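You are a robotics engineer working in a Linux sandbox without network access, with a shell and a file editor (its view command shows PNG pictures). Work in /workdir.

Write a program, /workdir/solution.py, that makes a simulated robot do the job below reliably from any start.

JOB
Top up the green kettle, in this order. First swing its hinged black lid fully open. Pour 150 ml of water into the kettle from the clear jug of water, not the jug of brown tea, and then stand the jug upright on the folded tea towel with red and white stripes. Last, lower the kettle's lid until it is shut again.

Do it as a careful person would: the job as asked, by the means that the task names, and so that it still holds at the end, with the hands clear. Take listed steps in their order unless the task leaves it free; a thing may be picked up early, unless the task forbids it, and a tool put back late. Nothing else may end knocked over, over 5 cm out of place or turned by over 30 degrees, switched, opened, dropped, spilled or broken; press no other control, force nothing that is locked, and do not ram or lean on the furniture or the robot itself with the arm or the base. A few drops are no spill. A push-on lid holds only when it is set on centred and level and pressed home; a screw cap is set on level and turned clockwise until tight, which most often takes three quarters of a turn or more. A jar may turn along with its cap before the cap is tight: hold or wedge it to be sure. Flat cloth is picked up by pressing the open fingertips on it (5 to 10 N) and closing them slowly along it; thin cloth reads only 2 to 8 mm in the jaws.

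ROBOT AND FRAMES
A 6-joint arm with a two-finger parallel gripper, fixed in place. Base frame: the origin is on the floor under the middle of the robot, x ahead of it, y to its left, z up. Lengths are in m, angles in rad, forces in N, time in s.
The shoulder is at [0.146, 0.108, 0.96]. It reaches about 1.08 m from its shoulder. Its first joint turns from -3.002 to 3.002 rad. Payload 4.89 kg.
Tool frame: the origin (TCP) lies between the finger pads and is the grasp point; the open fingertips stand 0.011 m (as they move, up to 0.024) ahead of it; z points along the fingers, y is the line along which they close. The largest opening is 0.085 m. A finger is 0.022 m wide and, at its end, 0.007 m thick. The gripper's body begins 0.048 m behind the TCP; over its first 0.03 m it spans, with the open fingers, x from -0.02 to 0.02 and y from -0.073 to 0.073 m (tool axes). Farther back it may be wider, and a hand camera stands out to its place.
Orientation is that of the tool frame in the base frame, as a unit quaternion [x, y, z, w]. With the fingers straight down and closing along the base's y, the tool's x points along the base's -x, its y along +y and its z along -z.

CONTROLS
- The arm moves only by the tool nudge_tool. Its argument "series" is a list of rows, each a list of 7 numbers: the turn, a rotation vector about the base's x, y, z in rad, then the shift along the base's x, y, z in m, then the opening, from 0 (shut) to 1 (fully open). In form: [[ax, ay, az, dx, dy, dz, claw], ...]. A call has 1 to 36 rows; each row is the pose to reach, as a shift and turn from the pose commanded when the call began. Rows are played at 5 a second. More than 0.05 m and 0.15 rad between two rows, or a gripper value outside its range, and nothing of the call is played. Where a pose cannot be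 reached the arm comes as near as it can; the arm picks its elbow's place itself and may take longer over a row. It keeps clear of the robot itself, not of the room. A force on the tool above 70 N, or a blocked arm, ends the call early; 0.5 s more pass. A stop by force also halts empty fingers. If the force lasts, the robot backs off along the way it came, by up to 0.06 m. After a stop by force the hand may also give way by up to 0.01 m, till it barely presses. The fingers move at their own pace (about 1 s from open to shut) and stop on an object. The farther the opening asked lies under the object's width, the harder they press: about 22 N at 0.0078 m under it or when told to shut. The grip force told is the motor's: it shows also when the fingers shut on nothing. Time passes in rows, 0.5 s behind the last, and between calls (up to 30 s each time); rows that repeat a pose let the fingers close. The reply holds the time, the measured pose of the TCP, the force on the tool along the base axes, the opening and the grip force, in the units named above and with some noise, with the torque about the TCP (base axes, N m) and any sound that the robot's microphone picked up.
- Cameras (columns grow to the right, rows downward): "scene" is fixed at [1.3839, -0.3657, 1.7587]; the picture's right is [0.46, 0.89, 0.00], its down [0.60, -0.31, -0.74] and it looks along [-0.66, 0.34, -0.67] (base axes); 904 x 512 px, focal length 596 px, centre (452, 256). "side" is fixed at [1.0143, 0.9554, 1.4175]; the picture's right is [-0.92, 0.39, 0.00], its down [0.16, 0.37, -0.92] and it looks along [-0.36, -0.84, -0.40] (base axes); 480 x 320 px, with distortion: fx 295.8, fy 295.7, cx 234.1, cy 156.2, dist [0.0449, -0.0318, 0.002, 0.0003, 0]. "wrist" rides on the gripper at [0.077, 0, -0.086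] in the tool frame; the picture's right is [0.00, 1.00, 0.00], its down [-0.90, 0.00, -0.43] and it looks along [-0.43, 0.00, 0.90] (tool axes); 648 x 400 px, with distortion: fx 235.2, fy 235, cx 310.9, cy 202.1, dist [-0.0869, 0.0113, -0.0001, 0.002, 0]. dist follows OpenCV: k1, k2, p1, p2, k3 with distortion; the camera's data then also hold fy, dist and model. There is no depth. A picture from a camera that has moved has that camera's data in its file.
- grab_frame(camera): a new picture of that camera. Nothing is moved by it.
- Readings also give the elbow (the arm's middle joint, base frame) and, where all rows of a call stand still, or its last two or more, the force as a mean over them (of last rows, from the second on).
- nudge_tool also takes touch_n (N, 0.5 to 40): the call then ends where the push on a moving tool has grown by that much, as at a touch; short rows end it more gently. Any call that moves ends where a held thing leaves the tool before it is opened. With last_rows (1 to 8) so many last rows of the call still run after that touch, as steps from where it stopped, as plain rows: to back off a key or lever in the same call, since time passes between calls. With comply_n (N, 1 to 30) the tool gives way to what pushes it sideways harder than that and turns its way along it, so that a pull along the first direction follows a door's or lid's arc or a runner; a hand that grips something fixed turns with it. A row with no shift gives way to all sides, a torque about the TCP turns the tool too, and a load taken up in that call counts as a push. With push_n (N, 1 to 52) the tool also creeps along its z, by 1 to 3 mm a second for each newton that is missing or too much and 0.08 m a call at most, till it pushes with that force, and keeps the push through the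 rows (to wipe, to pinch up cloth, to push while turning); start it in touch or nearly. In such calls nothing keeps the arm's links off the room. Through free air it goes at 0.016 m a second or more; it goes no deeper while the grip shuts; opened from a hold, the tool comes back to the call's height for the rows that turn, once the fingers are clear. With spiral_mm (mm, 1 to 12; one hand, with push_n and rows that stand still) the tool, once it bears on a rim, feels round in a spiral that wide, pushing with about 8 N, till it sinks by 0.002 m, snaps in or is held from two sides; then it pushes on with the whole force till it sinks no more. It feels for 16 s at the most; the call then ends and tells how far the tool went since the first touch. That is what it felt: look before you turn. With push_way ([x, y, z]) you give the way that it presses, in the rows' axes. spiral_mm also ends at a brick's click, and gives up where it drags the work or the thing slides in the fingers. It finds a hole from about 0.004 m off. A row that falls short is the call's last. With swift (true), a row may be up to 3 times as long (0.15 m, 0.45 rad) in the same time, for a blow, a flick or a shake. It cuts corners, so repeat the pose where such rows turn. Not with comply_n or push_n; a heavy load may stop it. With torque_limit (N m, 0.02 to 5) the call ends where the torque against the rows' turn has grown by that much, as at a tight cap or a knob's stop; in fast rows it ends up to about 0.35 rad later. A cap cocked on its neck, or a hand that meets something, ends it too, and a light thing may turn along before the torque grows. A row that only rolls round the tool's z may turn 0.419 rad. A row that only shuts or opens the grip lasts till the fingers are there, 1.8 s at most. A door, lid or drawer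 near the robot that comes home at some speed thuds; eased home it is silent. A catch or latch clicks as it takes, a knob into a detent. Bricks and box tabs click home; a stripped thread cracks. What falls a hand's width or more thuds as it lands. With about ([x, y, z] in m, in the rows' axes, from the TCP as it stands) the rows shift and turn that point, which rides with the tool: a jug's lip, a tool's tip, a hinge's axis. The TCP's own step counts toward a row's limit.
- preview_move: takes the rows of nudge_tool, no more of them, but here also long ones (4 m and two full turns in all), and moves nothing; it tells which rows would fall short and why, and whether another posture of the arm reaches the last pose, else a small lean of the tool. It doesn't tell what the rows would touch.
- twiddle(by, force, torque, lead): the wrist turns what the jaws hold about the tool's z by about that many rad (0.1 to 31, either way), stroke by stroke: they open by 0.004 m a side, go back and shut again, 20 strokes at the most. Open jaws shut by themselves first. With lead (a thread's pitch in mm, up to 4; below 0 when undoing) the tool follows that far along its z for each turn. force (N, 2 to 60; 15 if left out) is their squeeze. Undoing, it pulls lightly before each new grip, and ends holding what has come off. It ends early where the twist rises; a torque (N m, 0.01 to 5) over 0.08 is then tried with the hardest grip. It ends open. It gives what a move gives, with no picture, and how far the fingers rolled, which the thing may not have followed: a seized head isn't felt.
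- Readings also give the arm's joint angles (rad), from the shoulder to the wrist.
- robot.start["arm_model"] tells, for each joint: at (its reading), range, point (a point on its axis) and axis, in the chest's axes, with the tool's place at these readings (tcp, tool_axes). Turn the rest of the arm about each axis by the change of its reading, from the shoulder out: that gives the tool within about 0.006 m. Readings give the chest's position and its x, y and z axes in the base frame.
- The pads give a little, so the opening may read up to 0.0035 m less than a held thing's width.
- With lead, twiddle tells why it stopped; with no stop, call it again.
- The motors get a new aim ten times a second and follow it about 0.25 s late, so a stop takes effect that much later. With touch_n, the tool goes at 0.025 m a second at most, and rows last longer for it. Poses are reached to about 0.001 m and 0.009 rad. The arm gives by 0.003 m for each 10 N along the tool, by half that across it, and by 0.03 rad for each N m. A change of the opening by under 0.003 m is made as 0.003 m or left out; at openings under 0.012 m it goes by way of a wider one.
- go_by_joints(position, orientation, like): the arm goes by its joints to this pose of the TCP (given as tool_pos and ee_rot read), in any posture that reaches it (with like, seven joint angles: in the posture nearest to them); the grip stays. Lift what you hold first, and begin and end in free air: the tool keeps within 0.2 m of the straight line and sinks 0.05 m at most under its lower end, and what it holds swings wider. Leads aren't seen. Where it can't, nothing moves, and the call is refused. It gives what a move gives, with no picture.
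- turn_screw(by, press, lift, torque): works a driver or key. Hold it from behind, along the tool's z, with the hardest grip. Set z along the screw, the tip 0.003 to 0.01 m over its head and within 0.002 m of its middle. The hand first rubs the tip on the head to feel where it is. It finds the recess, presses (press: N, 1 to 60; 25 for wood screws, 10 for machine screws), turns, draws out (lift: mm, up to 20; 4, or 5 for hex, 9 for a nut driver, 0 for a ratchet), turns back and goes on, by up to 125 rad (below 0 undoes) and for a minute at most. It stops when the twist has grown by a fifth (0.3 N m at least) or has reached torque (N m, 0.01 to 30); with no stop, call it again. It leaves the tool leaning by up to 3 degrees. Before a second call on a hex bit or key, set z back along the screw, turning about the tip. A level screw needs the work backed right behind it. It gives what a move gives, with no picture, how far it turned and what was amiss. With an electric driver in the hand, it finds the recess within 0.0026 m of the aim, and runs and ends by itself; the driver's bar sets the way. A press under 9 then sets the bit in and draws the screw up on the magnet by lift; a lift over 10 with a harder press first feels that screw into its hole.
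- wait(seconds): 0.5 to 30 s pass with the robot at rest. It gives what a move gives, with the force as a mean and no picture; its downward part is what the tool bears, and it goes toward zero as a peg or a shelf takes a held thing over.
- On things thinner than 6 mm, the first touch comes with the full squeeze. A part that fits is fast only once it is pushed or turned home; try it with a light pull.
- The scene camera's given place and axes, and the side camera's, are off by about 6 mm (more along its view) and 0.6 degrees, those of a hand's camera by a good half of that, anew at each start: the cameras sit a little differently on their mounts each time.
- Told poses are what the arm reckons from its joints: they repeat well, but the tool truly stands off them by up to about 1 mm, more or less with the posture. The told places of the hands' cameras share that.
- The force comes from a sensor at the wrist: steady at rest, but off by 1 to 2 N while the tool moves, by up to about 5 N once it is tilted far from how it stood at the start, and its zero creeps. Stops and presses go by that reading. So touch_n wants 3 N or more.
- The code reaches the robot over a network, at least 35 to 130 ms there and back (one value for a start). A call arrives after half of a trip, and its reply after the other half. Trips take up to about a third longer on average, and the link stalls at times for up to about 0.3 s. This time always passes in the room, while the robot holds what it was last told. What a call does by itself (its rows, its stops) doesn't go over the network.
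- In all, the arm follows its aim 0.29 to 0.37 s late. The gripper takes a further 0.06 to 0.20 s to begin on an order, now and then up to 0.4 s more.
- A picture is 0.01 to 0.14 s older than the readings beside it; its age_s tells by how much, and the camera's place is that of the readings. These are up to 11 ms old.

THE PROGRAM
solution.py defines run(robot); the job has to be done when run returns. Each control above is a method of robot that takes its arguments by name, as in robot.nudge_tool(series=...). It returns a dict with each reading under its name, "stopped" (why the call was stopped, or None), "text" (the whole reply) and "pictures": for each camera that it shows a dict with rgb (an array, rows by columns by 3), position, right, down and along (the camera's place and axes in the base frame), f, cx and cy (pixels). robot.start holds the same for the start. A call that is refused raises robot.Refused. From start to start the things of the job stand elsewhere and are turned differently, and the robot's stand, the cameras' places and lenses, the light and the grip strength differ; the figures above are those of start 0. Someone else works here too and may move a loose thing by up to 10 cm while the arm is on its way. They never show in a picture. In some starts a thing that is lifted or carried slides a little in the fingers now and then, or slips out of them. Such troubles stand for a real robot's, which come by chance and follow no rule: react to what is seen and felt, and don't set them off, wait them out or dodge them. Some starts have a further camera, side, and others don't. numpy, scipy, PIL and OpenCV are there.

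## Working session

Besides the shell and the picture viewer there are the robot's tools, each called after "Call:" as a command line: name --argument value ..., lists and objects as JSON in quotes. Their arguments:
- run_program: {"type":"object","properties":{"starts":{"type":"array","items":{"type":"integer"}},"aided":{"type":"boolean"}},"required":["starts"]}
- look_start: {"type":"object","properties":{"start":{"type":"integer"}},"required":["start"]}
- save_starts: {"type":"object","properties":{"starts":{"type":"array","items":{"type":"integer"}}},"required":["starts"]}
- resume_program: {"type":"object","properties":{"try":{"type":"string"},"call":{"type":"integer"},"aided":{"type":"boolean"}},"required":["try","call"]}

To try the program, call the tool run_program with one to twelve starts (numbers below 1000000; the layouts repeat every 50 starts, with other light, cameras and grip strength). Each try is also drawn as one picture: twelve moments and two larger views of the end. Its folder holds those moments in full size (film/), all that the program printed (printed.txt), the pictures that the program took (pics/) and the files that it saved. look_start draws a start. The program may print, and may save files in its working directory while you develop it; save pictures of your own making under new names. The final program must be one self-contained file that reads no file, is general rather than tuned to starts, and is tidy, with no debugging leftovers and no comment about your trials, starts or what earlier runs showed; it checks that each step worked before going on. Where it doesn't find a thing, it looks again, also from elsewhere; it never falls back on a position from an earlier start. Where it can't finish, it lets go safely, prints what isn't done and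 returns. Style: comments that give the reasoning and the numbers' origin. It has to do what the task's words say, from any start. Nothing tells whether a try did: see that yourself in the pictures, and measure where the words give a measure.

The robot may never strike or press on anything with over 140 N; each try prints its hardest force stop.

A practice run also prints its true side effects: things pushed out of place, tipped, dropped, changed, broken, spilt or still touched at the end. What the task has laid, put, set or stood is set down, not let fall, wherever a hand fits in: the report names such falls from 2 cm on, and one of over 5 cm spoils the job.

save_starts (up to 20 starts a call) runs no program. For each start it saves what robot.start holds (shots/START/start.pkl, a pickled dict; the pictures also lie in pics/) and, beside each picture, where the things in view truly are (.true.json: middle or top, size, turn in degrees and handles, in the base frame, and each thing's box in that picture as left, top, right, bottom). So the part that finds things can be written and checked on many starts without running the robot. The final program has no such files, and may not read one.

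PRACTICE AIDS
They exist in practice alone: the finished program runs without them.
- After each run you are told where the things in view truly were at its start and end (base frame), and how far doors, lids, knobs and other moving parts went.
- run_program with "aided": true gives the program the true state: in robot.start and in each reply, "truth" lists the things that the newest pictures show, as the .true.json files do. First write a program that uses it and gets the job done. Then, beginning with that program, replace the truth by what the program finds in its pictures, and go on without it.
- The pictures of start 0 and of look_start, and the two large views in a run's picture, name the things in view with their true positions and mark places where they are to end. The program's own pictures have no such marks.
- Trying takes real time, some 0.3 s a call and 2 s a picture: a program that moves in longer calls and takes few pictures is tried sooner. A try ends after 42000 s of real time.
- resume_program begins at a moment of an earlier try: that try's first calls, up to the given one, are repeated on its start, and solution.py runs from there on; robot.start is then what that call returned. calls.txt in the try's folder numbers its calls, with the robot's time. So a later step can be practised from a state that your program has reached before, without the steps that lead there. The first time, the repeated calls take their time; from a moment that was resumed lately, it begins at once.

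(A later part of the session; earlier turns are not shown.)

View /workdir/v/a.png

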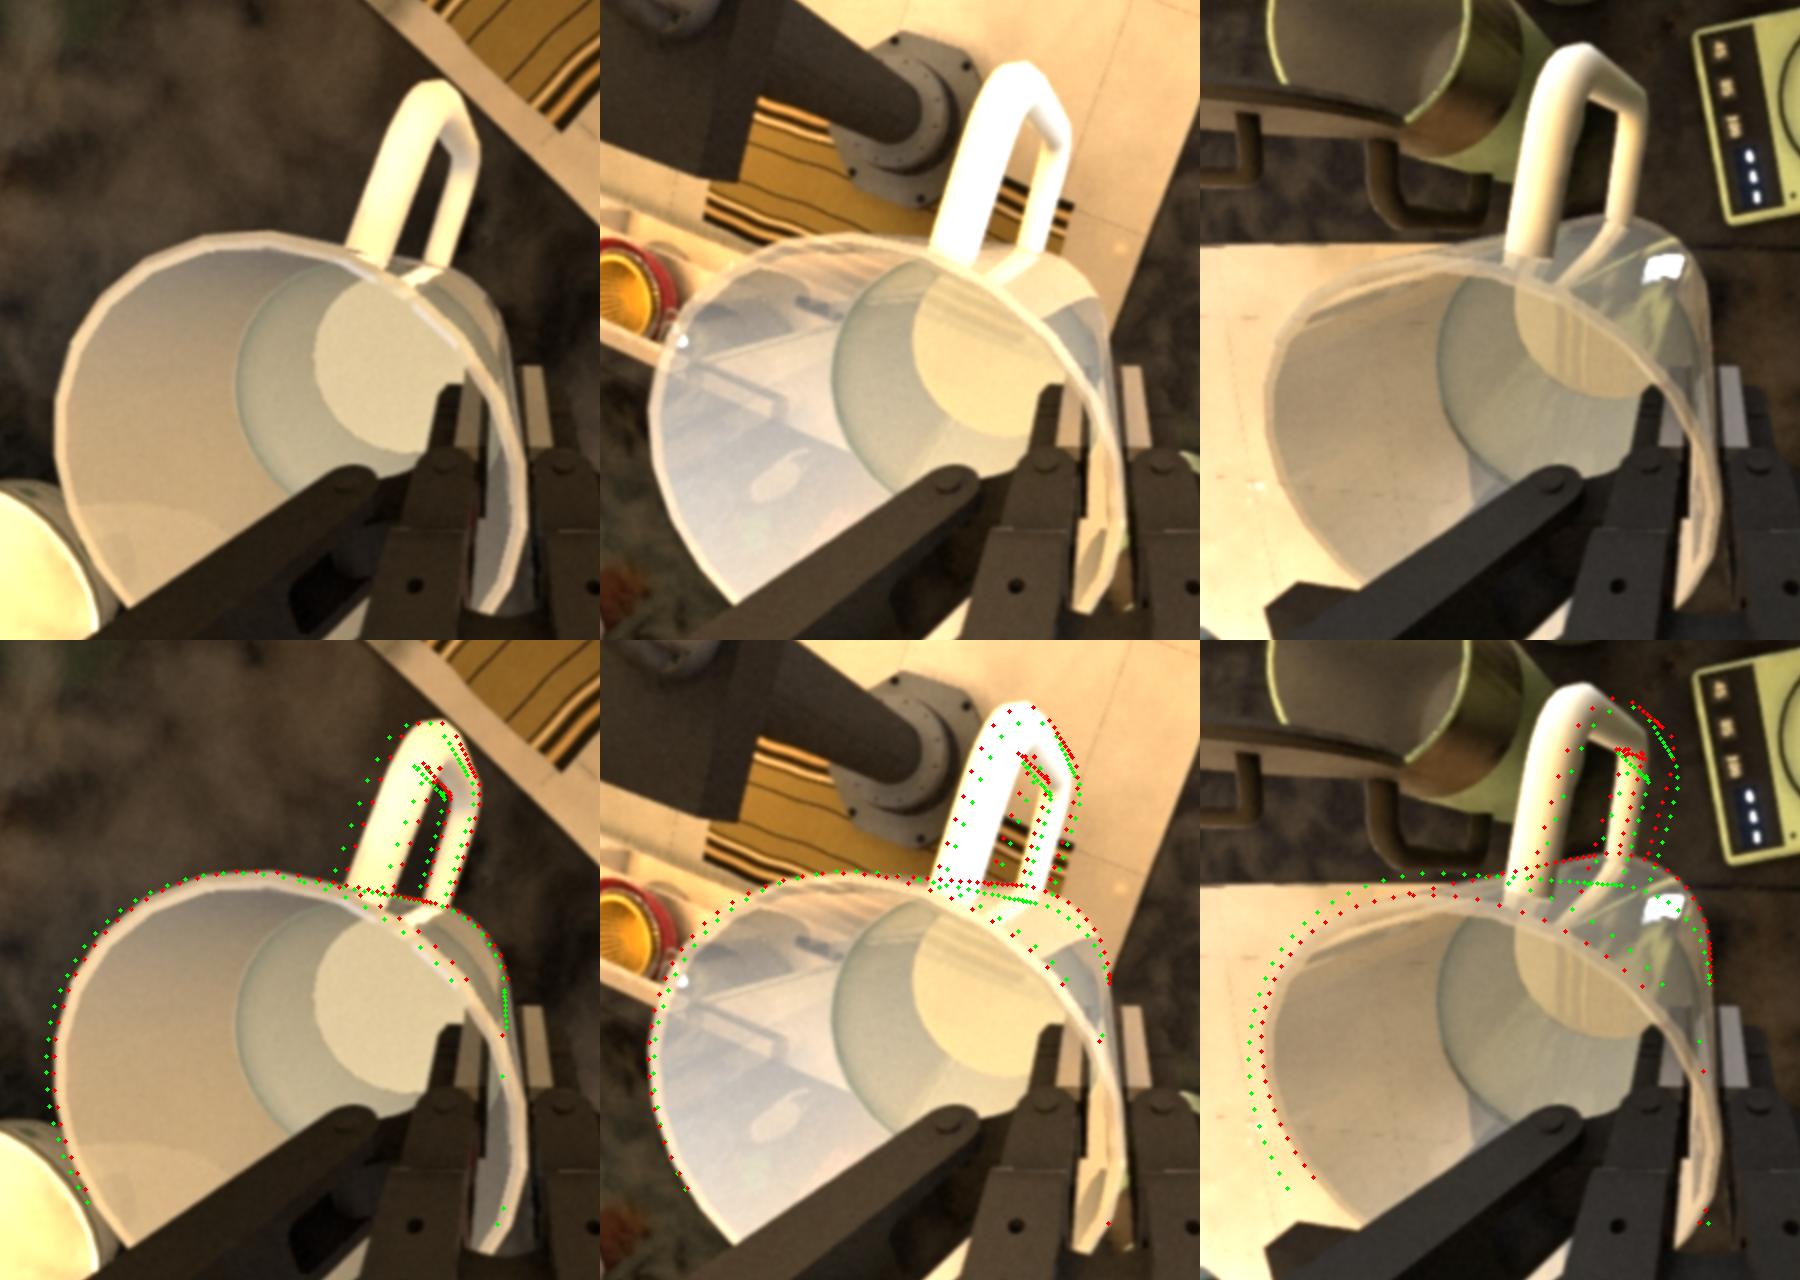

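```bash
cd /workdir && wc -l src/* && cat mk.sh && cat src/p7_job*
```

```text
  129 src/p0_head.py
  148 src/p1_things.py
   53 src/p2_water.py
  224 src/p3_vision.py
  142 src/p4_find.py
  204 src/p5_arm.py
  331 src/p6_plan.py
  425 src/p7_job.py
 1656 total
#!/bin/bash
# mk.sh dry|wet|final [extra dev files]
cd /workdir; m=$1; shift
if [ $m = final ]; then cat src/p*.py > solution.py; else
(cat src/p*.py dev/devhook.py dev/trace.py; [ $m = dry ] && echo DRY=True || echo DRY=False; for f in "$@"; do cat $f; done) > solution.py; fi
python -c "import ast,sys; ast.parse(open('/workdir/solution.py').read())" && python -c "import sys; sys.path.insert(0,'/workdir'); import solution" && wc -l solution.py
# ---------------------------------------------------------------------------------------------
# The job
# ---------------------------------------------------------------------------------------------

def need(condition, trouble):
    if not condition:
        raise Setback(trouble)


def hide_jug(views, jug):
    body = np.concatenate([ring(Jug.FOOT_RADIUS + 0.003, -0.002, 24),
                           ring(Jug.RIM_RADIUS + 0.003, Jug.HEIGHT, 24)])
    handle = np.concatenate([Jug.HANDLE + 0.007 * (X + side * Y + Z) for side in (1, -1)])
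    for view, part in itertools.product(views, (body, handle)):
        view.mask(apply(jug.pose, part))


class Job:
    SHORTFALL = 9.0         # a smaller one is within what a further pour would miss by
    FIRM_BITE = 0.026       # the pads need 0.01 m of wall to hold the jug level; the rest is spare

    def __init__(self, robot):
        self.arm = Arm(robot)
        self.kinematics = self.arm.kinematics
        self.kettle = self.jug = self.towel = None      # as last seen standing
        self.calibrated = False
        self.kettle_exact = False   # whether the kettle was measured since the last survey
        self.held = None            # the jug's pose in the tool frame, while it is in the hand
        self.lift = None            # the tool's way up, while the gripped jug still stands
        self.firm = False           # whether the last look showed it sitting well there
        self.water = None           # what the jug is taken to hold
        self.water_seen = None      # what the last look showed it to hold, in the hand
        self.filled = None          # what it held before the first pour

    # Getting about

    def things(self):
        return [thing for thing in (self.kettle, self.jug if self.held is None else None) if thing]

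    def aloft(self):
        return self.arm.pose if self.lift is None else self.lift[-1]

    def travel(self, *goals):
        """Go to the first of these poses to which a clear way is found. A jug that has just been
        gripped is lifted only when its way is known, so that it is not held longer than needed."""
        spheres = hand_spheres(self.arm.opening) if self.held is None else load_spheres(self.held)
        for scatter, goal in itertools.product((0, 40), goals):
            path = route(self.kinematics, self.aloft(), goal, spheres, self.things(), self.held,
                         scatter)
            if path is not None:
                lift, self.lift = self.lift, None
                if lift is not None:
                    self.arm.go(lift, speed=0.1)
                return self.go_warily(path, spheres)
        raise Setback('no clear way was found for the arm')

    def go_warily(self, path, spheres):
        """Free moves pass over the jug, but not over the kettle, which somebody may have shifted
        by 0.1 m. So the arm halts for a look before it comes as near as that."""
        if self.kettle:
            near = self.kinematics.clearance(path, spheres, [self.kettle], floor=0) < 0.1
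            if (halt := near.argmax()) > 1:
                self.arm.go(path[:halt])
                path = path[halt:]
            if near.any():
                planned_for = self.held
                self.watch_kettle()
                # A longer slide would use up most of the 0.025 m that a way keeps clear.
                need(planned_for is None or bite_of(planned_for) - bite_of(self.held) < 0.018,
                     'the jug has slid in the hand')
        self.arm.go(path)

    # Looking

    def grips_wall(self):
        """Flat, soft pads on the curved wall of 0.003 m read from half to three times that."""
        return 0.0015 < self.arm.width() < 0.0095

    def look(self):
        """A wrist picture. A jug in the hand is measured in it and then blanked out."""
        arm = self.arm
        view = arm.look(exact=self.held is None)
        if self.held is not None:
            need(self.grips_wall(), 'the jug has slipped out of the hand')
            jug, share = fit_in_hand(Jug(arm.pose @ self.held), view,
                                     place(arm.pose @ shift(TIP / 2 * Z)))
            self.water_seen = None
            if share > 0.55:
                self.held = np.linalg.inv(arm.pose) @ jug.pose
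                if tilt_of(jug.pose) < 10 * DEG and (level := water_level(jug, view, self.water)):
                    self.water_seen = volume(level, tilt_of(jug.pose))
            self.firm = share > 0.55 and bite_of(self.held) > self.FIRM_BITE
            hide_jug([view], Jug(arm.pose @ self.held))
        return view

    def survey(self):
        """Find the things on the worktop, looking from more places while one is missing."""
        views, self.kettle_exact = [], False
        for x, y in [(0.47, 0.25), (0.47, -0.12), (0.4, -0.35), (0.4, 0.45), (0.53, 0.05)]:
            # From here the camera looks down by 40 degrees and the hand clears the open lid.
            camera = shift([x, y, COUNTER + 0.48]) @ turn(Z, np.pi / 2) @ turn(X, 130 * DEG)
            self.travel(camera @ np.linalg.inv(self.arm.camera))
            self.arm.grip(WIDE)
            views.append(self.look())
            if len(views) > 1 and self.locate(views[-3:] + self.arm.look_fixed()):
                return
        raise Setback('the kettle, the jug of water and the towel were not all found')

    def locate(self, views):
        kettle = find(Kettle, views, self.kettle.state if self.kettle else 0.0)
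        jug = find(Jug, views)
        if jug:
            hide_jug(views, jug)
        towel = find_towel(views)
        self.kettle, self.jug = kettle or self.kettle, jug or self.jug
        self.towel = self.towel if towel is None else towel
        return kettle and jug and towel is not None

    def views_of(self, target, distances, count):
        """Pictures of a point from sides, and with turns of the camera, that differ well."""
        poses = viewpoints(self.arm, target, distances, degrees(45, 57), self.things())
        joints = self.kinematics.inverse(poses)
        sights = unit(place(poses @ self.arm.camera) - target)
        views, sameness = [], 0
        for _ in range(count):
            costs = sameness + abs(joints - self.arm.joints()) @ [1, 1, 1, 0.7, 0.7, 0.5]
            self.travel(*poses[np.argsort(costs)[:12]])
            self.arm.grip(WIDE)
            views.append(self.look())
            sameness += 6 * ramp(length(sights - unit(place(views[-1].told) - target)), 0.7, 0)
            if not self.calibrated:
                sameness += 6 * ramp(length(turn_between(self.arm.pose, poses)), 1.5, 0)
        return views

    def measure(self, thing, height, distances, play):
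        """Fit a thing to close pictures. The first time, this also calibrates the wrist camera's
        mount, which is some mm off; a third picture and the worktop's height tell the two apart."""
        count, reaches, mount_play = ((2, (6, 4, 3), np.zeros(6)) if self.calibrated else
                                      (3, (14, 8, 4, 3), np.repeat([0.005, 0.006], 3)))
        views = self.views_of(place(thing.pose) + height * Z, distances, count)
        thing = fit(oriented(thing, views, 25), views, play, reaches, mount_play=mount_play)
        need(min(support(thing, [view])[0] for view in views) > 0.5,
             f'the {type(thing).__name__.lower()} is not where it was seen')
        self.arm.mount, self.calibrated = views[0].mount, True
        return thing, views

    def measure_kettle(self):
        self.kettle, _ = self.measure(self.kettle, 0.15 + 0.04 * np.sin(self.kettle.state),
                                      [0.25, 0.29], [0.01, 0.01, 0.001, 0, 0, 0.08, 0.08])
        self.kettle_exact = True

    def measure_jug(self):
        """The jug may stand on the worktop or on the towel, so its height is left open."""
        jug, views = self.measure(self.jug, 0.09, [0.21, 0.24],
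                                  [0.01, 0.01, 0.01, 0.02, 0.02, 0.08, 0])
        levels = [level for view in views if (level := water_level(jug, view))]
        # Only water is greener than the dry wall, so this also tells it from tea.
        need(levels or self.filled, 'no water shows in the jug')
        # Something green behind the dry wall can feign a line, but only above the real one.
        self.jug = replace(jug, state=min(levels, default=jug.state))
        if levels:
            self.water = volume(self.jug.state)
        return views

    def watch_kettle(self):
        """The arm may hide the kettle, so it counts as moved only if it shows better elsewhere."""
        views, spot = [self.look()] + self.arm.look_fixed(), place(self.kettle.pose)
        here = likeness(Kettle, spot, views)
        seen = here < 0.65 and find(Kettle, views, self.kettle.state, max(0.55, here + 0.15))
        if seen and 0.02 < length(place(seen.pose) - spot) < 0.13:
            self.kettle = seen
            raise Setback('the kettle has been moved')

    def confirm(self, thing):
        """Make sure that nobody has moved a thing since it was measured."""
        views, leeway = [self.look()], 0.005
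        if support(thing, views)[1] < 30:
            views, leeway = self.arm.look_fixed(), 0.025    # those cameras may be 2 cm off
        for view in views:
            seen = fit(thing, [view], [leeway, leeway, 0.001, 0, 0, 0.02, 0.01], (10, 6, 4))
            if (support(seen, [view], spread=1.8)[0] > 0.5
                    and length(place(seen.pose) - place(thing.pose)) < leeway):
                return
        raise Setback(f'the {type(thing).__name__.lower()} is not where it was measured')

    # The lid

    def swing_lid(self, target):
        for strokes in range(4):
            self.measure_kettle()
            # A shut lid is measured to half a degree, and an unlatched one stands open by 2.5. An
            # open one may read a few degrees low, which is the likelier the more it was pushed.
            leeway = max(1.5, strokes + 0.5) * DEG if target else 1.2 * DEG
            if (target - self.kettle.state if target else self.kettle.state) < leeway:
                return
            # Two degrees past the end make up for the play of the bar in the jaws.
            aim = target + (2 if target else -2) * DEG
            stroke = lid_stroke(self.arm, self.kettle, [self.jug], aim)
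            need(stroke, 'the lid is out of reach')
            self.make_stroke(stroke)
        raise Setback('the lid does not stay where it is put')

    def make_stroke(self, stroke):
        arm = self.arm
        arm.grip(stroke.opening)
        self.travel(stroke.poses[0])
        self.confirm(self.kettle)
        finished = False
        try:
            arm.go(stroke.poses[1:2], speed=0.025, touch_n=5)
            self.confirm(self.kettle)
            if stroke.opening:
                arm.grip(0)
                need(0.005 < arm.width() < 0.012, "the jaws missed the lid's bar of 0.008 m")
            arm.heard = ''
            finished = arm.glide(stroke.poses[2:-2], speed=0.022, spin=0.25, touch_n=15)
            if stroke.angles[-1] < 0 and length(place(arm.pose - stroke.poses[-3])) < 0.01:
                self.press_home()
            self.kettle = replace(self.kettle, state=np.clip(stroke.angles[-1], 0, Kettle.OPEN))
        finally:
            arm.grip(stroke.opening)
            arm.glide(stroke.poses[-2:] if finished else [arm.pose @ shift(-0.045 * Z)], speed=0.06)

    def press_home(self):
        """Press the lid down until its catch clicks, which may take up to 40 N. The arm acts as a
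        spring, of about 10 N for each 0.004 m, so it is eased off before the jaws open."""
        arm = self.arm
        for _ in range(4):
            if 'click' not in arm.heard:
                arm.go([moved(arm.pose, -0.004 * Z)], speed=0.01)
        arm.go([moved(arm.pose, place(arm.measured() - arm.pose) - 0.001 * Z)], speed=0.02)

    def open_lid(self):
        self.swing_lid(Kettle.OPEN)

    def shut_lid(self):
        self.swing_lid(0.0)

    # Taking the jug and setting it down

    def holding(self, poses):
        """The tool's poses for these of the jug."""
        return poses @ np.linalg.inv(self.held)

    def take_jug(self, amount):
        """Grip the jug, as just measured, in such a way that this amount can be poured."""
        arm = self.arm
        stand = plan_grasp(self.kinematics, self.jug, self.kettle, self.towel, amount)
        need(stand, 'the jug cannot be taken in a way that serves')
        arm.grip(ASTRIDE)
        self.travel(stand.leave[-1])
        self.confirm(self.jug)
        try:
            arm.go(stand.leave[::-1], speed=0.025, touch_n=5)
            self.confirm(self.jug)
            arm.grip(0)
            need(self.grips_wall(), "the jaws missed the jug's wall")
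        except Setback:
            arm.grip(ASTRIDE)
            arm.glide(stand.leave[-1:], speed=0.06)
            raise
        self.held = stand.held
        self.lift = self.holding(stand.lift[1:])
        self.look()
        need(self.firm, 'the jug does not sit firmly in the hand')

    def lower(self, stand):
        """Set the jug down. The last 0.03 m are felt for, as it may have slid since it was seen."""
        arm, spot = self.arm, stand.lift[0]
        arm.go(self.holding([*stand.lift[:1:-1], moved(spot, 0.03 * Z)]), speed=0.1)
        arm.glide(self.holding([moved(spot, (COUNTER - 0.009 - place(spot)[2]) * Z)]),
                  speed=0.012, touch_n=4)
        need(self.grips_wall(), 'the jug has slipped out of the hand')
        need(arm.reading['stopped'], 'nothing bears the jug where it is to stand')
        self.jug = replace(self.jug, pose=levelled(arm.pose @ self.held))
        self.let_go()

    def let_go(self):
        paths, _ = ways_out(self.kinematics, self.arm.pose[None], self.held)
        self.held = self.lift = None
        self.arm.grip(ASTRIDE)
        if place(self.arm.pose)[2] - TIP < COUNTER + TOWEL_THICKNESS + Jug.HEIGHT + 0.02:
            self.arm.glide(paths[0], speed=0.05)

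    def put_back(self):
        """Stand the jug where it was taken from, or as near to that as the arm now reaches."""
        yaw, nearer = choices(degrees(0, 15, -15, 30, -30), [0, 0.01, 0.02])
        spots = moved(levelled(self.jug.pose) @ turn(Z, yaw),
                      nearer[:, None] * self.kinematics.inward(self.jug.pose))
        costs = 5 * abs(yaw) + 100 * nearer
        stand = plan_stand(self.kinematics, spots, costs, self.held, self.things())
        need(stand, 'the jug cannot be put back')
        self.travel(self.holding(stand.lift[-1]))
        self.lower(stand)

    # The water

    def gauge(self):
        """Take what the jug holds from the last look. An unexpected reading may be of something
        green behind the jug, so it counts only once it is borne out from elsewhere."""
        amounts = [self.water]
        for count in range(4):
            if count:
                pose = self.aloft()
                self.travel(*(moved(pose, back * self.kinematics.inward(pose) + up * Z)
                              for back, up in [(0.05, 0.04), (0.02, 0.05), (0.05, 0)]))
                self.look()
            if self.water_seen:
                if min(abs(self.water_seen - amount) for amount in amounts) < self.SHORTFALL:
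                    self.water = self.water_seen
                    return
                amounts.append(self.water_seen)
        raise Setback('the water line cannot be made out')

    def missing(self):
        return AMOUNT - (self.filled - self.water if self.filled else 0)

    def pour(self):
        if not self.kettle_exact:
            self.open_lid()
        self.measure_jug()
        self.take_jug(max(self.missing(), self.SHORTFALL))
        self.gauge()        # seen from the same place before and after, errors of the view cancel
        for _ in range(3):
            if self.missing() > self.SHORTFALL:
                self.pour_once()
                self.look()
                self.gauge()
        need(self.missing() <= self.SHORTFALL, 'too little water has run out')
        print(f'{self.filled - self.water:.0f} ml poured')

    def pour_once(self):
        # Too little can be topped up, but too much cannot be taken back, so the aim is a bit low.
        arm, amount = self.arm, self.missing() - 2
        plan = plan_pour(self.kinematics, self.kettle, self.held, self.water, amount, arm.joints())
        need(plan, 'the kettle cannot be poured into with this grasp')
        self.travel(plan[0].approach(self.kettle)[0])
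        self.confirm(self.kettle)
        need(self.firm, 'the jug has slid in the hand')
        approach = np.r_[[arm.pose], replace(plan[0], held=self.held).approach(self.kettle)[2:]]
        try:
            arm.go(approach, speed=0.15, spin=0.5)
            # The jug's weight now turns it the other way in the jaws, so it is measured again.
            self.confirm(self.kettle)
            self.tip(replace(plan[0], held=self.held), amount)
        finally:
            reached = length(place(approach) - place(arm.pose)).argmin()
            arm.glide(approach[reached::-1], speed=0.15, spin=0.5)

    def tip(self, pour, amount):
        poses = pour.poses(self.kettle, pour_tilts(self.water, peak_tilt(self.water, amount)))
        need(self.firm and self.kinematics.strain(poses) < 0.8
             and self.kinematics.keeps_clear(poses, load_spheres(self.held), [self.kettle], 0.003),
             'the jug has slid in the hand')
        self.filled, self.water = self.filled or self.water, self.water - amount
        need(self.arm.play(poses), 'the pour was cut short')

    # The towel

    def carry_to_towel(self):
        for _ in range(3):
            stand = plan_towel(self.kinematics, self.towel, self.held, self.things(),
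                               self.arm.joints())
            need(stand, 'the towel cannot be reached with this grasp')
            self.travel(self.holding(stand.lift[-1]))
            views = [self.look()] + self.arm.look_fixed()
            hide_jug(views, Jug(self.arm.pose @ self.held))
            towel = find_towel(views)
            need(towel is not None, 'the towel is not where it was seen')
            if length(towel - self.towel) < 0.025:      # past the jug it is seen no better
                return self.lower(stand)
            self.towel = towel
        raise Setback('the towel does not stay in its place')

    def stand_jug(self):
        for _ in range(3):
            if self.held is not None:
                self.carry_to_towel()
            views = self.measure_jug()
            hide_jug(views, self.jug)
            towel = find_towel(views)
            if towel is not None:
                self.towel, off = towel, length((place(self.jug.pose) - towel)[:2])
                if off < TOWEL_SIDE / 2 - Jug.FOOT_RADIUS and tilt_of(self.jug.pose) < 5 * DEG:
                    return
            self.take_jug(0)
        raise Setback('the jug does not stand on the towel')

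    # Setbacks

    def free_hand(self):
        if self.held is not None and self.lift is None and self.grips_wall():
            self.put_back()
        elif self.held is not None:
            self.let_go()

    def attempt(self, step, tries=5):
        """After a setback, the hand is freed and everything is looked for anew. A refused move
        counts as one, and so does a fit that breaks down for want of anything to fit."""
        for count in range(tries):
            try:
                if count or self.kettle is None:
                    self.free_hand()
                    self.survey()
                step()
                return True
            except (Setback, self.arm.robot.Refused, ValueError) as trouble:
                print(f'setback: {trouble}')
        return False

    def withdraw(self):
        self.free_hand()
        self.travel(self.arm.home)


def run(robot):
    job = Job(robot)
    steps = [(job.open_lid, "opening the kettle's lid"), (job.pour, 'pouring 150 ml'),
             (job.stand_jug, 'standing the jug on the towel'), (job.shut_lid, 'shutting the lid')]
    while steps and job.attempt(steps[0][0]):
        print(f'done: {steps.pop(0)[1]}')
    if not job.attempt(job.withdraw, tries=2):
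        steps.append((job.withdraw, 'getting the hand clear'))
    if steps:
        print('not done: ' + ', '.join(name for _, name in steps))
```

```bash
cd /workdir && cat src/p6_plan*
```

```text
# ---------------------------------------------------------------------------------------------
# Planning
# ---------------------------------------------------------------------------------------------

# The bowls, boxes, jars and glasses around the job's things are not modelled. They are up to
# 0.115 m high, so free moves stay above this level.
CLUTTER = COUNTER + 0.115


def choices(*options):
    """All combinations of the options, as one flat array for each."""
    return [grid.ravel() for grid in np.meshgrid(*options, indexing='ij')]


def degrees(*values):
    return np.array(values) * DEG


def cheapest(paths, costs, kinematics, is_clear):
    """The index of the cheapest path that the arm can follow and that is clear, or None."""
    costs = costs + 2 * kinematics.strain(paths)
    possible = np.flatnonzero(kinematics.follows(paths))
    return next((i for i in possible[np.argsort(costs[possible])] if is_clear(i)), None)


def stops_near(kinematics, pose, count):
    """Poses where the room is likely to be free: behind the hand, above it and nearer to the
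    robot, and then this many more at random, which are also set aside and turned."""
    random, inward = np.random.default_rng(0), kinematics.inward(pose)
    plain = [(0, 0.05), (0.06, 0.04), (0.04, 0.12), (0.12, 0.1), (0.15, 0.02), (0.15, 0.22),
             (0.27, 0.1)]
    scattered = (random.uniform([-0.04, 0, -0.15, -1.5], [0.3, 0.25, 0.15, 1.5], (count, 4))
                 * np.linspace(0.2, 1, count)[:, None])
    back, up, aside, yaw = np.r_[np.pad(plain, ((0, 0), (0, 2))), scattered].T[..., None]
    return np.r_[pose @ shift(vector(0, 0, [-0.03, -0.08])),
                 moved(pose, back * inward + up * Z + aside * np.cross(Z, inward), yaw * Z)]


def route(kinematics, start, goal, spheres, things, held, scatter):
    """A path of poses from start to goal, or None. It runs straight in the joints from stop to
    stop. A jug that is held at this pose in the tool frame stays upright on the way."""
    both = np.array([start, goal])
    floor = min(CLUTTER, *(COUNTER + kinematics.clearance(both, spheres, []) - 0.025))
    needed = min(0.025, *(kinematics.clearance(both, spheres, things, floor) - 0.003))
    stops = np.concatenate([stops_near(kinematics, pose, scatter) for pose in both])
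    stops = stops[kinematics.allows(kinematics.inverse(stops))
                  & (kinematics.clearance(stops, spheres, things, floor) > needed)]
    joints = kinematics.inverse(np.r_[both, stops])

    @functools.cache
    def leg(a, b):
        count = 3 + int(abs(joints[b] - joints[a]) @ [40, 40, 30, 15, 15, 8])   # about 2 cm a step
        poses = kinematics.forward(np.linspace(joints[a], joints[b], count))
        if held is not None:
            at_wrist = make_pose(held[:3, :3], -kinematics.hand * Z)
            poses = levelled(poses @ at_wrist) @ np.linalg.inv(at_wrist)
            poses[:, 2, 3] = np.maximum(poses[:, 2, 3], both[:, 2, 3].min())
        # The arm may have come to rest closer to a joint's end than it would be sent.
        first = kinematics.allows(kinematics.inverse(poses[:25])).argmax()
        possible = (kinematics.follows(poses[first:-1])
                    and kinematics.keeps_clear(poses, spheres, things, needed, floor))
        return poses if possible else None

    # Checking a leg takes long, so only those on the shortest remaining way are checked.
    efforts = length((joints[:, None] - joints) * [1, 1, 1, 1, 1, 0.3]) + 0.1
    while (nexts := dijkstra(efforts, indices=1, return_predecessors=True)[1])[0] >= 0:
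        at, legs = 0, []
        while at != 1 and leg(at, nexts[at]) is not None:
            legs.append(leg(at, nexts[at]))
            at = nexts[at]
        if at == 1:
            return np.concatenate(legs + [[goal]])
        efforts[at, nexts[at]] = efforts[nexts[at], at] = np.inf
    return None


def viewpoints(arm, target, distances, elevations, things):
    """Reachable, clear tool poses whose camera has the target in sight above the fingers."""
    around = np.arange(0, 360, 20) * DEG
    distance, elevation, bearing, roll = choices(distances, elevations, around, around)
    cameras = (shift(target) @ turn(Z, bearing) @ turn(Y, -np.pi / 2 - elevation)
               @ shift(-distance[:, None] * Z) @ turn(Z, roll) @ turn(X, -9 * DEG))
    poses = cameras @ np.linalg.inv(arm.camera)
    poses = poses[arm.kinematics.allows(arm.kinematics.inverse(poses))]
    return poses[arm.kinematics.clearance(poses, hand_spheres(WIDE), things, CLUTTER) > 0.045]


@dataclass
class Stroke:
    """A way to swing the lid. The first and last two poses lead in and out."""
    poses: np.ndarray
    angles: np.ndarray      # the lid's, for each pose
    opening: float          # of the jaws on the way in; a stroke with shut jaws only pushes


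def best_stroke(arm, kettle, things, touching, apart, angles, costs, opening):
    """Choose among arcs of poses in the kettle's frame. `apart` is the way off the lid."""
    beside = moved(touching[:, [0, -1]], apart)
    away = beside @ shift(-0.045 * Z)
    paths = kettle.pose @ np.concatenate(
        [away[:, :1], beside[:, :1], touching, beside[:, 1:], away[:, 1:]], 1)
    angles, spheres = np.pad(angles, 2, 'edge'), hand_spheres(opening)
    if opening == 0:
        spheres[spheres[:, 3] < 0.005, 3] = 0       # the fingertips are meant to touch

    def is_clear(i):
        return (arm.kinematics.clearance(paths[i], spheres, things, CLUTTER).min() > 0.025 and all(
            arm.kinematics.clearance(pose, spheres, [replace(kettle, state=angle)]) > 0.002
            for pose, angle in zip(paths[i][::-1], angles[::-1])))

    costs = costs + 0.03 * length(arm.kinematics.inverse(paths[:, 0]) - arm.joints())
    best = cheapest(paths, costs, arm.kinematics, is_clear)
    return None if best is None else Stroke(paths[best], angles, opening)


def holding_stroke(arm, kettle, things, target):
    """Swing the lid with the bar of its loop pinched. The round bar may roll in the jaws, so the
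    hand need not turn as far as the lid does."""
    pitches = degrees(-62, -50, -35, -20, 0, 20, 35, 50, 62)
    flip, lean, first, last = choices([0, np.pi], degrees(-28, -14, 0, 14, 28), pitches, pitches)
    angles = np.linspace(kettle.state, target, 20)
    over_bar = make_pose(np.column_stack([Y, X, -Z]), np.zeros(3))
    hand = over_bar @ turn(Z, flip) @ turn(Y, lean) @ shift(-0.012 * Z)
    poses = (kettle.lid_frame(angles) @ shift(Kettle.BAR)
             @ turn(Y, np.linspace(first, last, len(angles), axis=1)) @ hand[:, None])
    costs = 0.25 * (first ** 2 + last ** 2) + 0.1 * abs(last - first) + 1.5 * lean ** 2
    costs += 2 * np.maximum(np.maximum(first + angles[0], last + angles[-1]) - 65 * DEG, 0)
    return best_stroke(arm, kettle, things, poses, np.zeros(3), angles, costs, 0.024)


def pushing_stroke(arm, kettle, things, target):
    """Swing a partly open lid with shut fingers, where its loop has swung out of reach: up by
    its underside, or down by hooking over its edge."""
    slopes = np.arange(0, 71, 10) * DEG
    bearing, roll, first, last = choices(np.arange(-60, 61, 15) * DEG, degrees(0, 90, 180, 270),
                                         slopes, slopes)
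    angles = np.linspace(kettle.state, target, 12)
    side, face, lever = ((-1, Kettle.LID_UNDER, 0.104) if target > kettle.state
                         else (1, Kettle.LID_TOP, 0.113))
    lids = kettle.lid_frame(angles)
    slope = np.linspace(first, last, len(angles), axis=1)
    poses = (shift(place(lids @ shift(-lever * X))) @ turn(Z, bearing)[:, None]
             @ turn(Y, np.pi / 2 + slope) @ turn(Z, np.pi + roll)[:, None] @ shift(-TIP * Z))
    # Back the fingers out of the lid, along its normal, until their edges only just touch it.
    edges = vector(*choices([-0.011, 0, 0.011], [-FINGER, FINGER], TIP - np.arange(0, 0.04, 0.002)))
    on_lid = apply(np.linalg.inv(lids) @ poses, edges) + Kettle.HINGE[0] * X
    depth = np.where(length(on_lid[..., :2]) < Kettle.LID_RADIUS, side * (face - on_lid[..., 2]), 0)
    normals = side * lids[:, :3, 2]
    poses = moved(poses, depth.max(-1)[..., None] * normals)
    askew = abs((poses[..., :3, 2] * normals).sum(-1))      # 1 where the fingers point at the face
    costs = (0.5 * bearing ** 2 + 0.3 * (roll != 0) + 0.3 * abs(last - first)
             + (1 - askew.min(1) if side < 0 else askew.max(1)))
    return best_stroke(arm, kettle, things, poses, 0.012 * normals[[0, -1]], angles, costs, 0.0)


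def lid_stroke(arm, kettle, things, target):
    """The next stroke toward the target: by the loop as far as that is in reach, else a push."""
    stroke = holding_stroke(arm, kettle, things, target)
    opening = target > kettle.state
    if stroke is None and opening and kettle.state > 15 * DEG:
        stroke = pushing_stroke(arm, kettle, things, target)
    now, then = (holding_stroke, pushing_stroke) if opening else (pushing_stroke, holding_stroke)
    for handover in degrees(60, 52, 44, 36, 28, 20):
        if stroke is None and (handover - kettle.state) * (1 if opening else -1) > 5 * DEG:
            spare = -3 * DEG if opening else 6 * DEG        # the first stroke may fall short
            if then(arm, replace(kettle, state=handover + spare), things, target):
                stroke = now(arm, kettle, things, handover)
    return stroke


def wall_grasp(around, mirror, lean, bite):
    """The tool's pose in the jug's frame, with the jaws astride the wall. They follow its taper
    and reach `bite` down it. A lean about the jaws' line, away from the camera, adds reach."""
    astride = make_pose(np.column_stack([mirror * Y, mirror * X, -Z]), np.zeros(3))
    return (turn(Z, around) @ shift([Jug.RIM_RADIUS - 0.002, 0, Jug.HEIGHT]) @ turn(Y, Jug.TAPER)
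            @ astride @ shift((bite - TIP) * Z) @ turn(Y, lean))


def bite_of(held):
    """How far the fingertips reach down the wall of a jug with this pose in the tool frame."""
    return Jug.HEIGHT - local(held, TIP * Z)[2]


def ways_up(kinematics, grasps, height, slants):
    """For each grasp and slant, a path 0.02 m straight up and then on to this height. A slant is
    how far that goes toward the robot and to the left, as shares of the height."""
    share = np.array([0, 0, 0.33, 0.67, 1])[:, None]
    rise = np.array([0, 0.02, 0.02, 0.02, 0.02])[:, None] + share * (height - 0.02)
    inward = kinematics.inward(grasps)
    aside = height * np.array(slants) @ np.stack([inward, np.cross(inward, Z)], 1)
    return moved(grasps[:, None, None], share * aside[:, :, None] + rise * Z)


def ways_out(kinematics, grasps, held):
    """The steepest way up that is in reach, since the open jaws have little room astride the
    wall, and its slant."""
    slants = np.array([(0, 0), (0.1, 0), (0.2, 0)])
    paths = ways_up(kinematics, grasps, bite_of(held) + 0.02, slants)
    best = np.where(kinematics.follows(paths), range(3), 2).min(1)
    return paths[np.arange(len(paths)), best], slants[best, 0]


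@dataclass
class Stand:
    """A way to lift the jug from a spot or, backward, to set it down there."""
    held: np.ndarray        # the jug's pose in the tool frame
    lift: np.ndarray        # the jug's poses, from standing to clear of the clutter
    leave: np.ndarray       # the empty hand's, from astride the wall to above the rim
    cost: float


def plan_stand(kinematics, spots, costs, held, things):
    """The best of these poses for the standing jug, or None."""
    grasps, spheres = spots @ np.linalg.inv(held), load_spheres(held)
    slants = np.array([(0, 0), (0.1, 0), (0.25, 0), (0.5, 0), (0.8, 0),
                       (0.1, 0.25), (0.4, 0.4), (0.6, 0.9)])
    lifts = np.concatenate(ways_up(kinematics, grasps, CLUTTER + 0.02 - place(spots)[0, 2], slants))
    exits, exit_slants = ways_out(kinematics, grasps, held)
    exits = np.repeat(exits, len(slants), axis=0)
    costs = np.add.outer(costs + 3 * exit_slants, 0.6 * length(slants)).ravel()

    def is_clear(i):
        return (kinematics.follows(lifts[i])
                and kinematics.keeps_clear(exits[i], hand_spheres(ASTRIDE), things, 0.008)
                and kinematics.keeps_clear(lifts[i][2:], spheres, things, 0.008))

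    best = cheapest(exits, costs, kinematics, is_clear)
    return None if best is None else Stand(held, lifts[best] @ held, exits[best], costs[best])


def plan_towel(kinematics, towel, held, things, near):
    """The jug's foot leaves 0.037 m of the towel all round, so it may stand a little off its
    middle. Its handle had best point to the worktop's free front."""
    yaw, nearer = choices(np.arange(0, 360, 10) * DEG, [0, 0.012, 0.024])
    spots = shift(towel + nearer[:, None] * kinematics.inward(shift(towel))) @ turn(Z, yaw)
    spin = abs(kinematics.inverse(spots @ np.linalg.inv(held)) - near)[:, 5]
    return plan_stand(kinematics, spots, 25 * nearer + 0.1 * (np.cos(yaw) + spin), held, things)


@dataclass
class Pour:
    """Where the jug's lip, the part of its rim opposite the jaws, is at each tilt. Places count
    from the middle of the kettle's mouth. The fields may be columns of choices."""
    held: np.ndarray
    brim: float             # the tilt at which the water reaches the lip
    bearing: float          # the way that the water runs
    beyond: float           # how far the pouring lip is past the middle
    beside: float           # and how far to the left of it
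    gap: float              # between the jug's wall and the kettle's rim
    start: np.ndarray = 0   # the upright jug's lip
    short: np.ndarray = 0   # how far the poised jug's lip is from its pouring place
    haste: float = 1        # how much faster the jug tilts than it travels on the way there

    BEYOND = 0.006          # the stream curls back under the lip before it falls
    EARLY = 3 * DEG         # the lip is in place this long before the water reaches it

    def lips(self, tilts):
        # The wall slopes down behind the lip by 90 degrees less the tilt and its 4 of taper.
        slope = np.maximum(86 * DEG - np.maximum(tilts, self.brim - self.EARLY), 0)
        height = (Kettle.MOUTH_RADIUS + self.beyond) * np.tan(slope) + self.gap / np.cos(slope)
        to_go = np.maximum(self.brim - self.EARLY - tilts, 0) / (POISE - self.EARLY)
        return (place(turn(Z, self.bearing) @ shift(vector(self.beyond, self.beside, height)))
                + to_go[:, None] * self.short)

    def poses(self, kettle, tilts, lips=None):
        tool = np.linalg.inv(self.held)
        lips = place(kettle.pose) + Kettle.HEIGHT * Z + (self.lips(tilts) if lips is None else lips)
        return (shift(lips) @ turn(Z, self.bearing) @ turn(Y, tilts)
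                @ shift([-Jug.RIM_RADIUS, 0, -Jug.HEIGHT])
                @ turn(Z, np.pi - azimuth(place(tool))) @ tool)

    def approach(self, kettle):
        """The tool's poses from upright to poised."""
        share, poised = np.linspace(0, 1, 12), np.array([self.brim - POISE])
        lips = self.start + share[:, None] * (self.lips(poised) - self.start)
        return self.poses(kettle, poised * np.minimum(self.haste * share, 1), lips)


def plan_pour(kinematics, kettle, held, water, amount, near, margin=0.007):
    """The best way to pour that begins near these joint angles, and its cost, or None.
    The hand passes over the kettle, so the water has to run roughly along the open lid."""
    brim, spheres = brim_tilt(water), load_spheres(held)
    tilts = np.linspace(brim - Pour.EARLY, peak_tilt(water, amount) + 3 * DEG, 3)
    bearing, beyond, beside, gap = (column[:, None] for column in choices(
        np.arange(0, 360, 5) * DEG, [Pour.BEYOND, Pour.BEYOND - 0.012], [0, 0.008, -0.008],
        [0.014, 0.024]))
    paths = Pour(held, brim, bearing, beyond, beside, gap).poses(kettle, tilts)
    costs = (50 * (Pour.BEYOND - beyond) + 20 * abs(beside) + 20 * gap
             + 2 * (heading(bearing) @ kettle.pose[:3, 0]) ** 2)[:, 0]
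    costs += 2 * kinematics.strain(paths)
    costs += 0.12 * abs(kinematics.inverse(paths[:, 0]) - near).sum(-1)
    possible = np.flatnonzero(kinematics.follows(paths))

    around, away, raised, haste = choices(np.arange(0, 360, 30) * DEG, [0.13, 0.2],
                                          [0, 0.03, 0.06], [1, 1.6])
    starts = away[:, None] * heading(around) + (0.075 + 1.5 * raised[:, None]) * Z
    shorts = 0.025 * heading(around) + raised[:, None] * Z
    for i in possible[np.argsort(costs[possible])]:
        if not kinematics.keeps_clear(paths[i], spheres, [kettle], margin):
            continue
        way = (held, brim, bearing[i], beyond[i], beside[i], gap[i])
        approaches = Pour(*way, starts[:, None], shorts[:, None], haste[:, None]).approach(kettle)
        efforts = away + raised + 0.5 * abs(kinematics.inverse(approaches[:, 0]) - near)[:, 0]
        margins = margin + np.linspace(0, 0.02, approaches.shape[1])
        j = cheapest(approaches, efforts, kinematics, lambda j: kinematics.keeps_clear(
            approaches[j][::-1], spheres, [kettle], margins))
        if j is not None:
            return Pour(*way, starts[j], shorts[j], haste[j]), costs[i] + efforts[j]
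    return None


def plan_grasp(kinematics, jug, kettle, towel, amount):
    """The grasp that serves best for lifting, pouring this amount and setting down, or None."""
    # A deep bite holds best, but the inner finger is to stay out of the water.
    bite, plans = np.clip(Jug.HEIGHT - jug.state - 0.004, 0.038, 0.052), []
    for around, mirror, lean in zip(*choices(degrees(40, 70, 100, 125, -40, -70, -100, -125),
                                             [1, -1], degrees(0, 16, 30))):
        grasp = wall_grasp(around, mirror, lean, bite)
        held, near = np.linalg.inv(grasp), kinematics.inverse(jug.pose @ grasp)
        pick = plan_stand(kinematics, jug.pose[None], np.zeros(1), held, [kettle])
        put = pick and plan_towel(kinematics, towel, held, [kettle], near)
        # The jug will not sit in the jaws quite as planned, so some more room is asked for here.
        pour = put and (plan_pour(kinematics, kettle, held, volume(jug.state), amount, near, 0.01)
                        if amount else (None, 0))
        if pour:
            pick.cost += (kinematics.strain(pick.leave) + put.cost + pour[1]
                          + 0.2 * (abs(around) - 75 * DEG) ** 2 + 4 * lean)
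            plans.append(pick)
    return min(plans, key=lambda plan: plan.cost, default=None)
```

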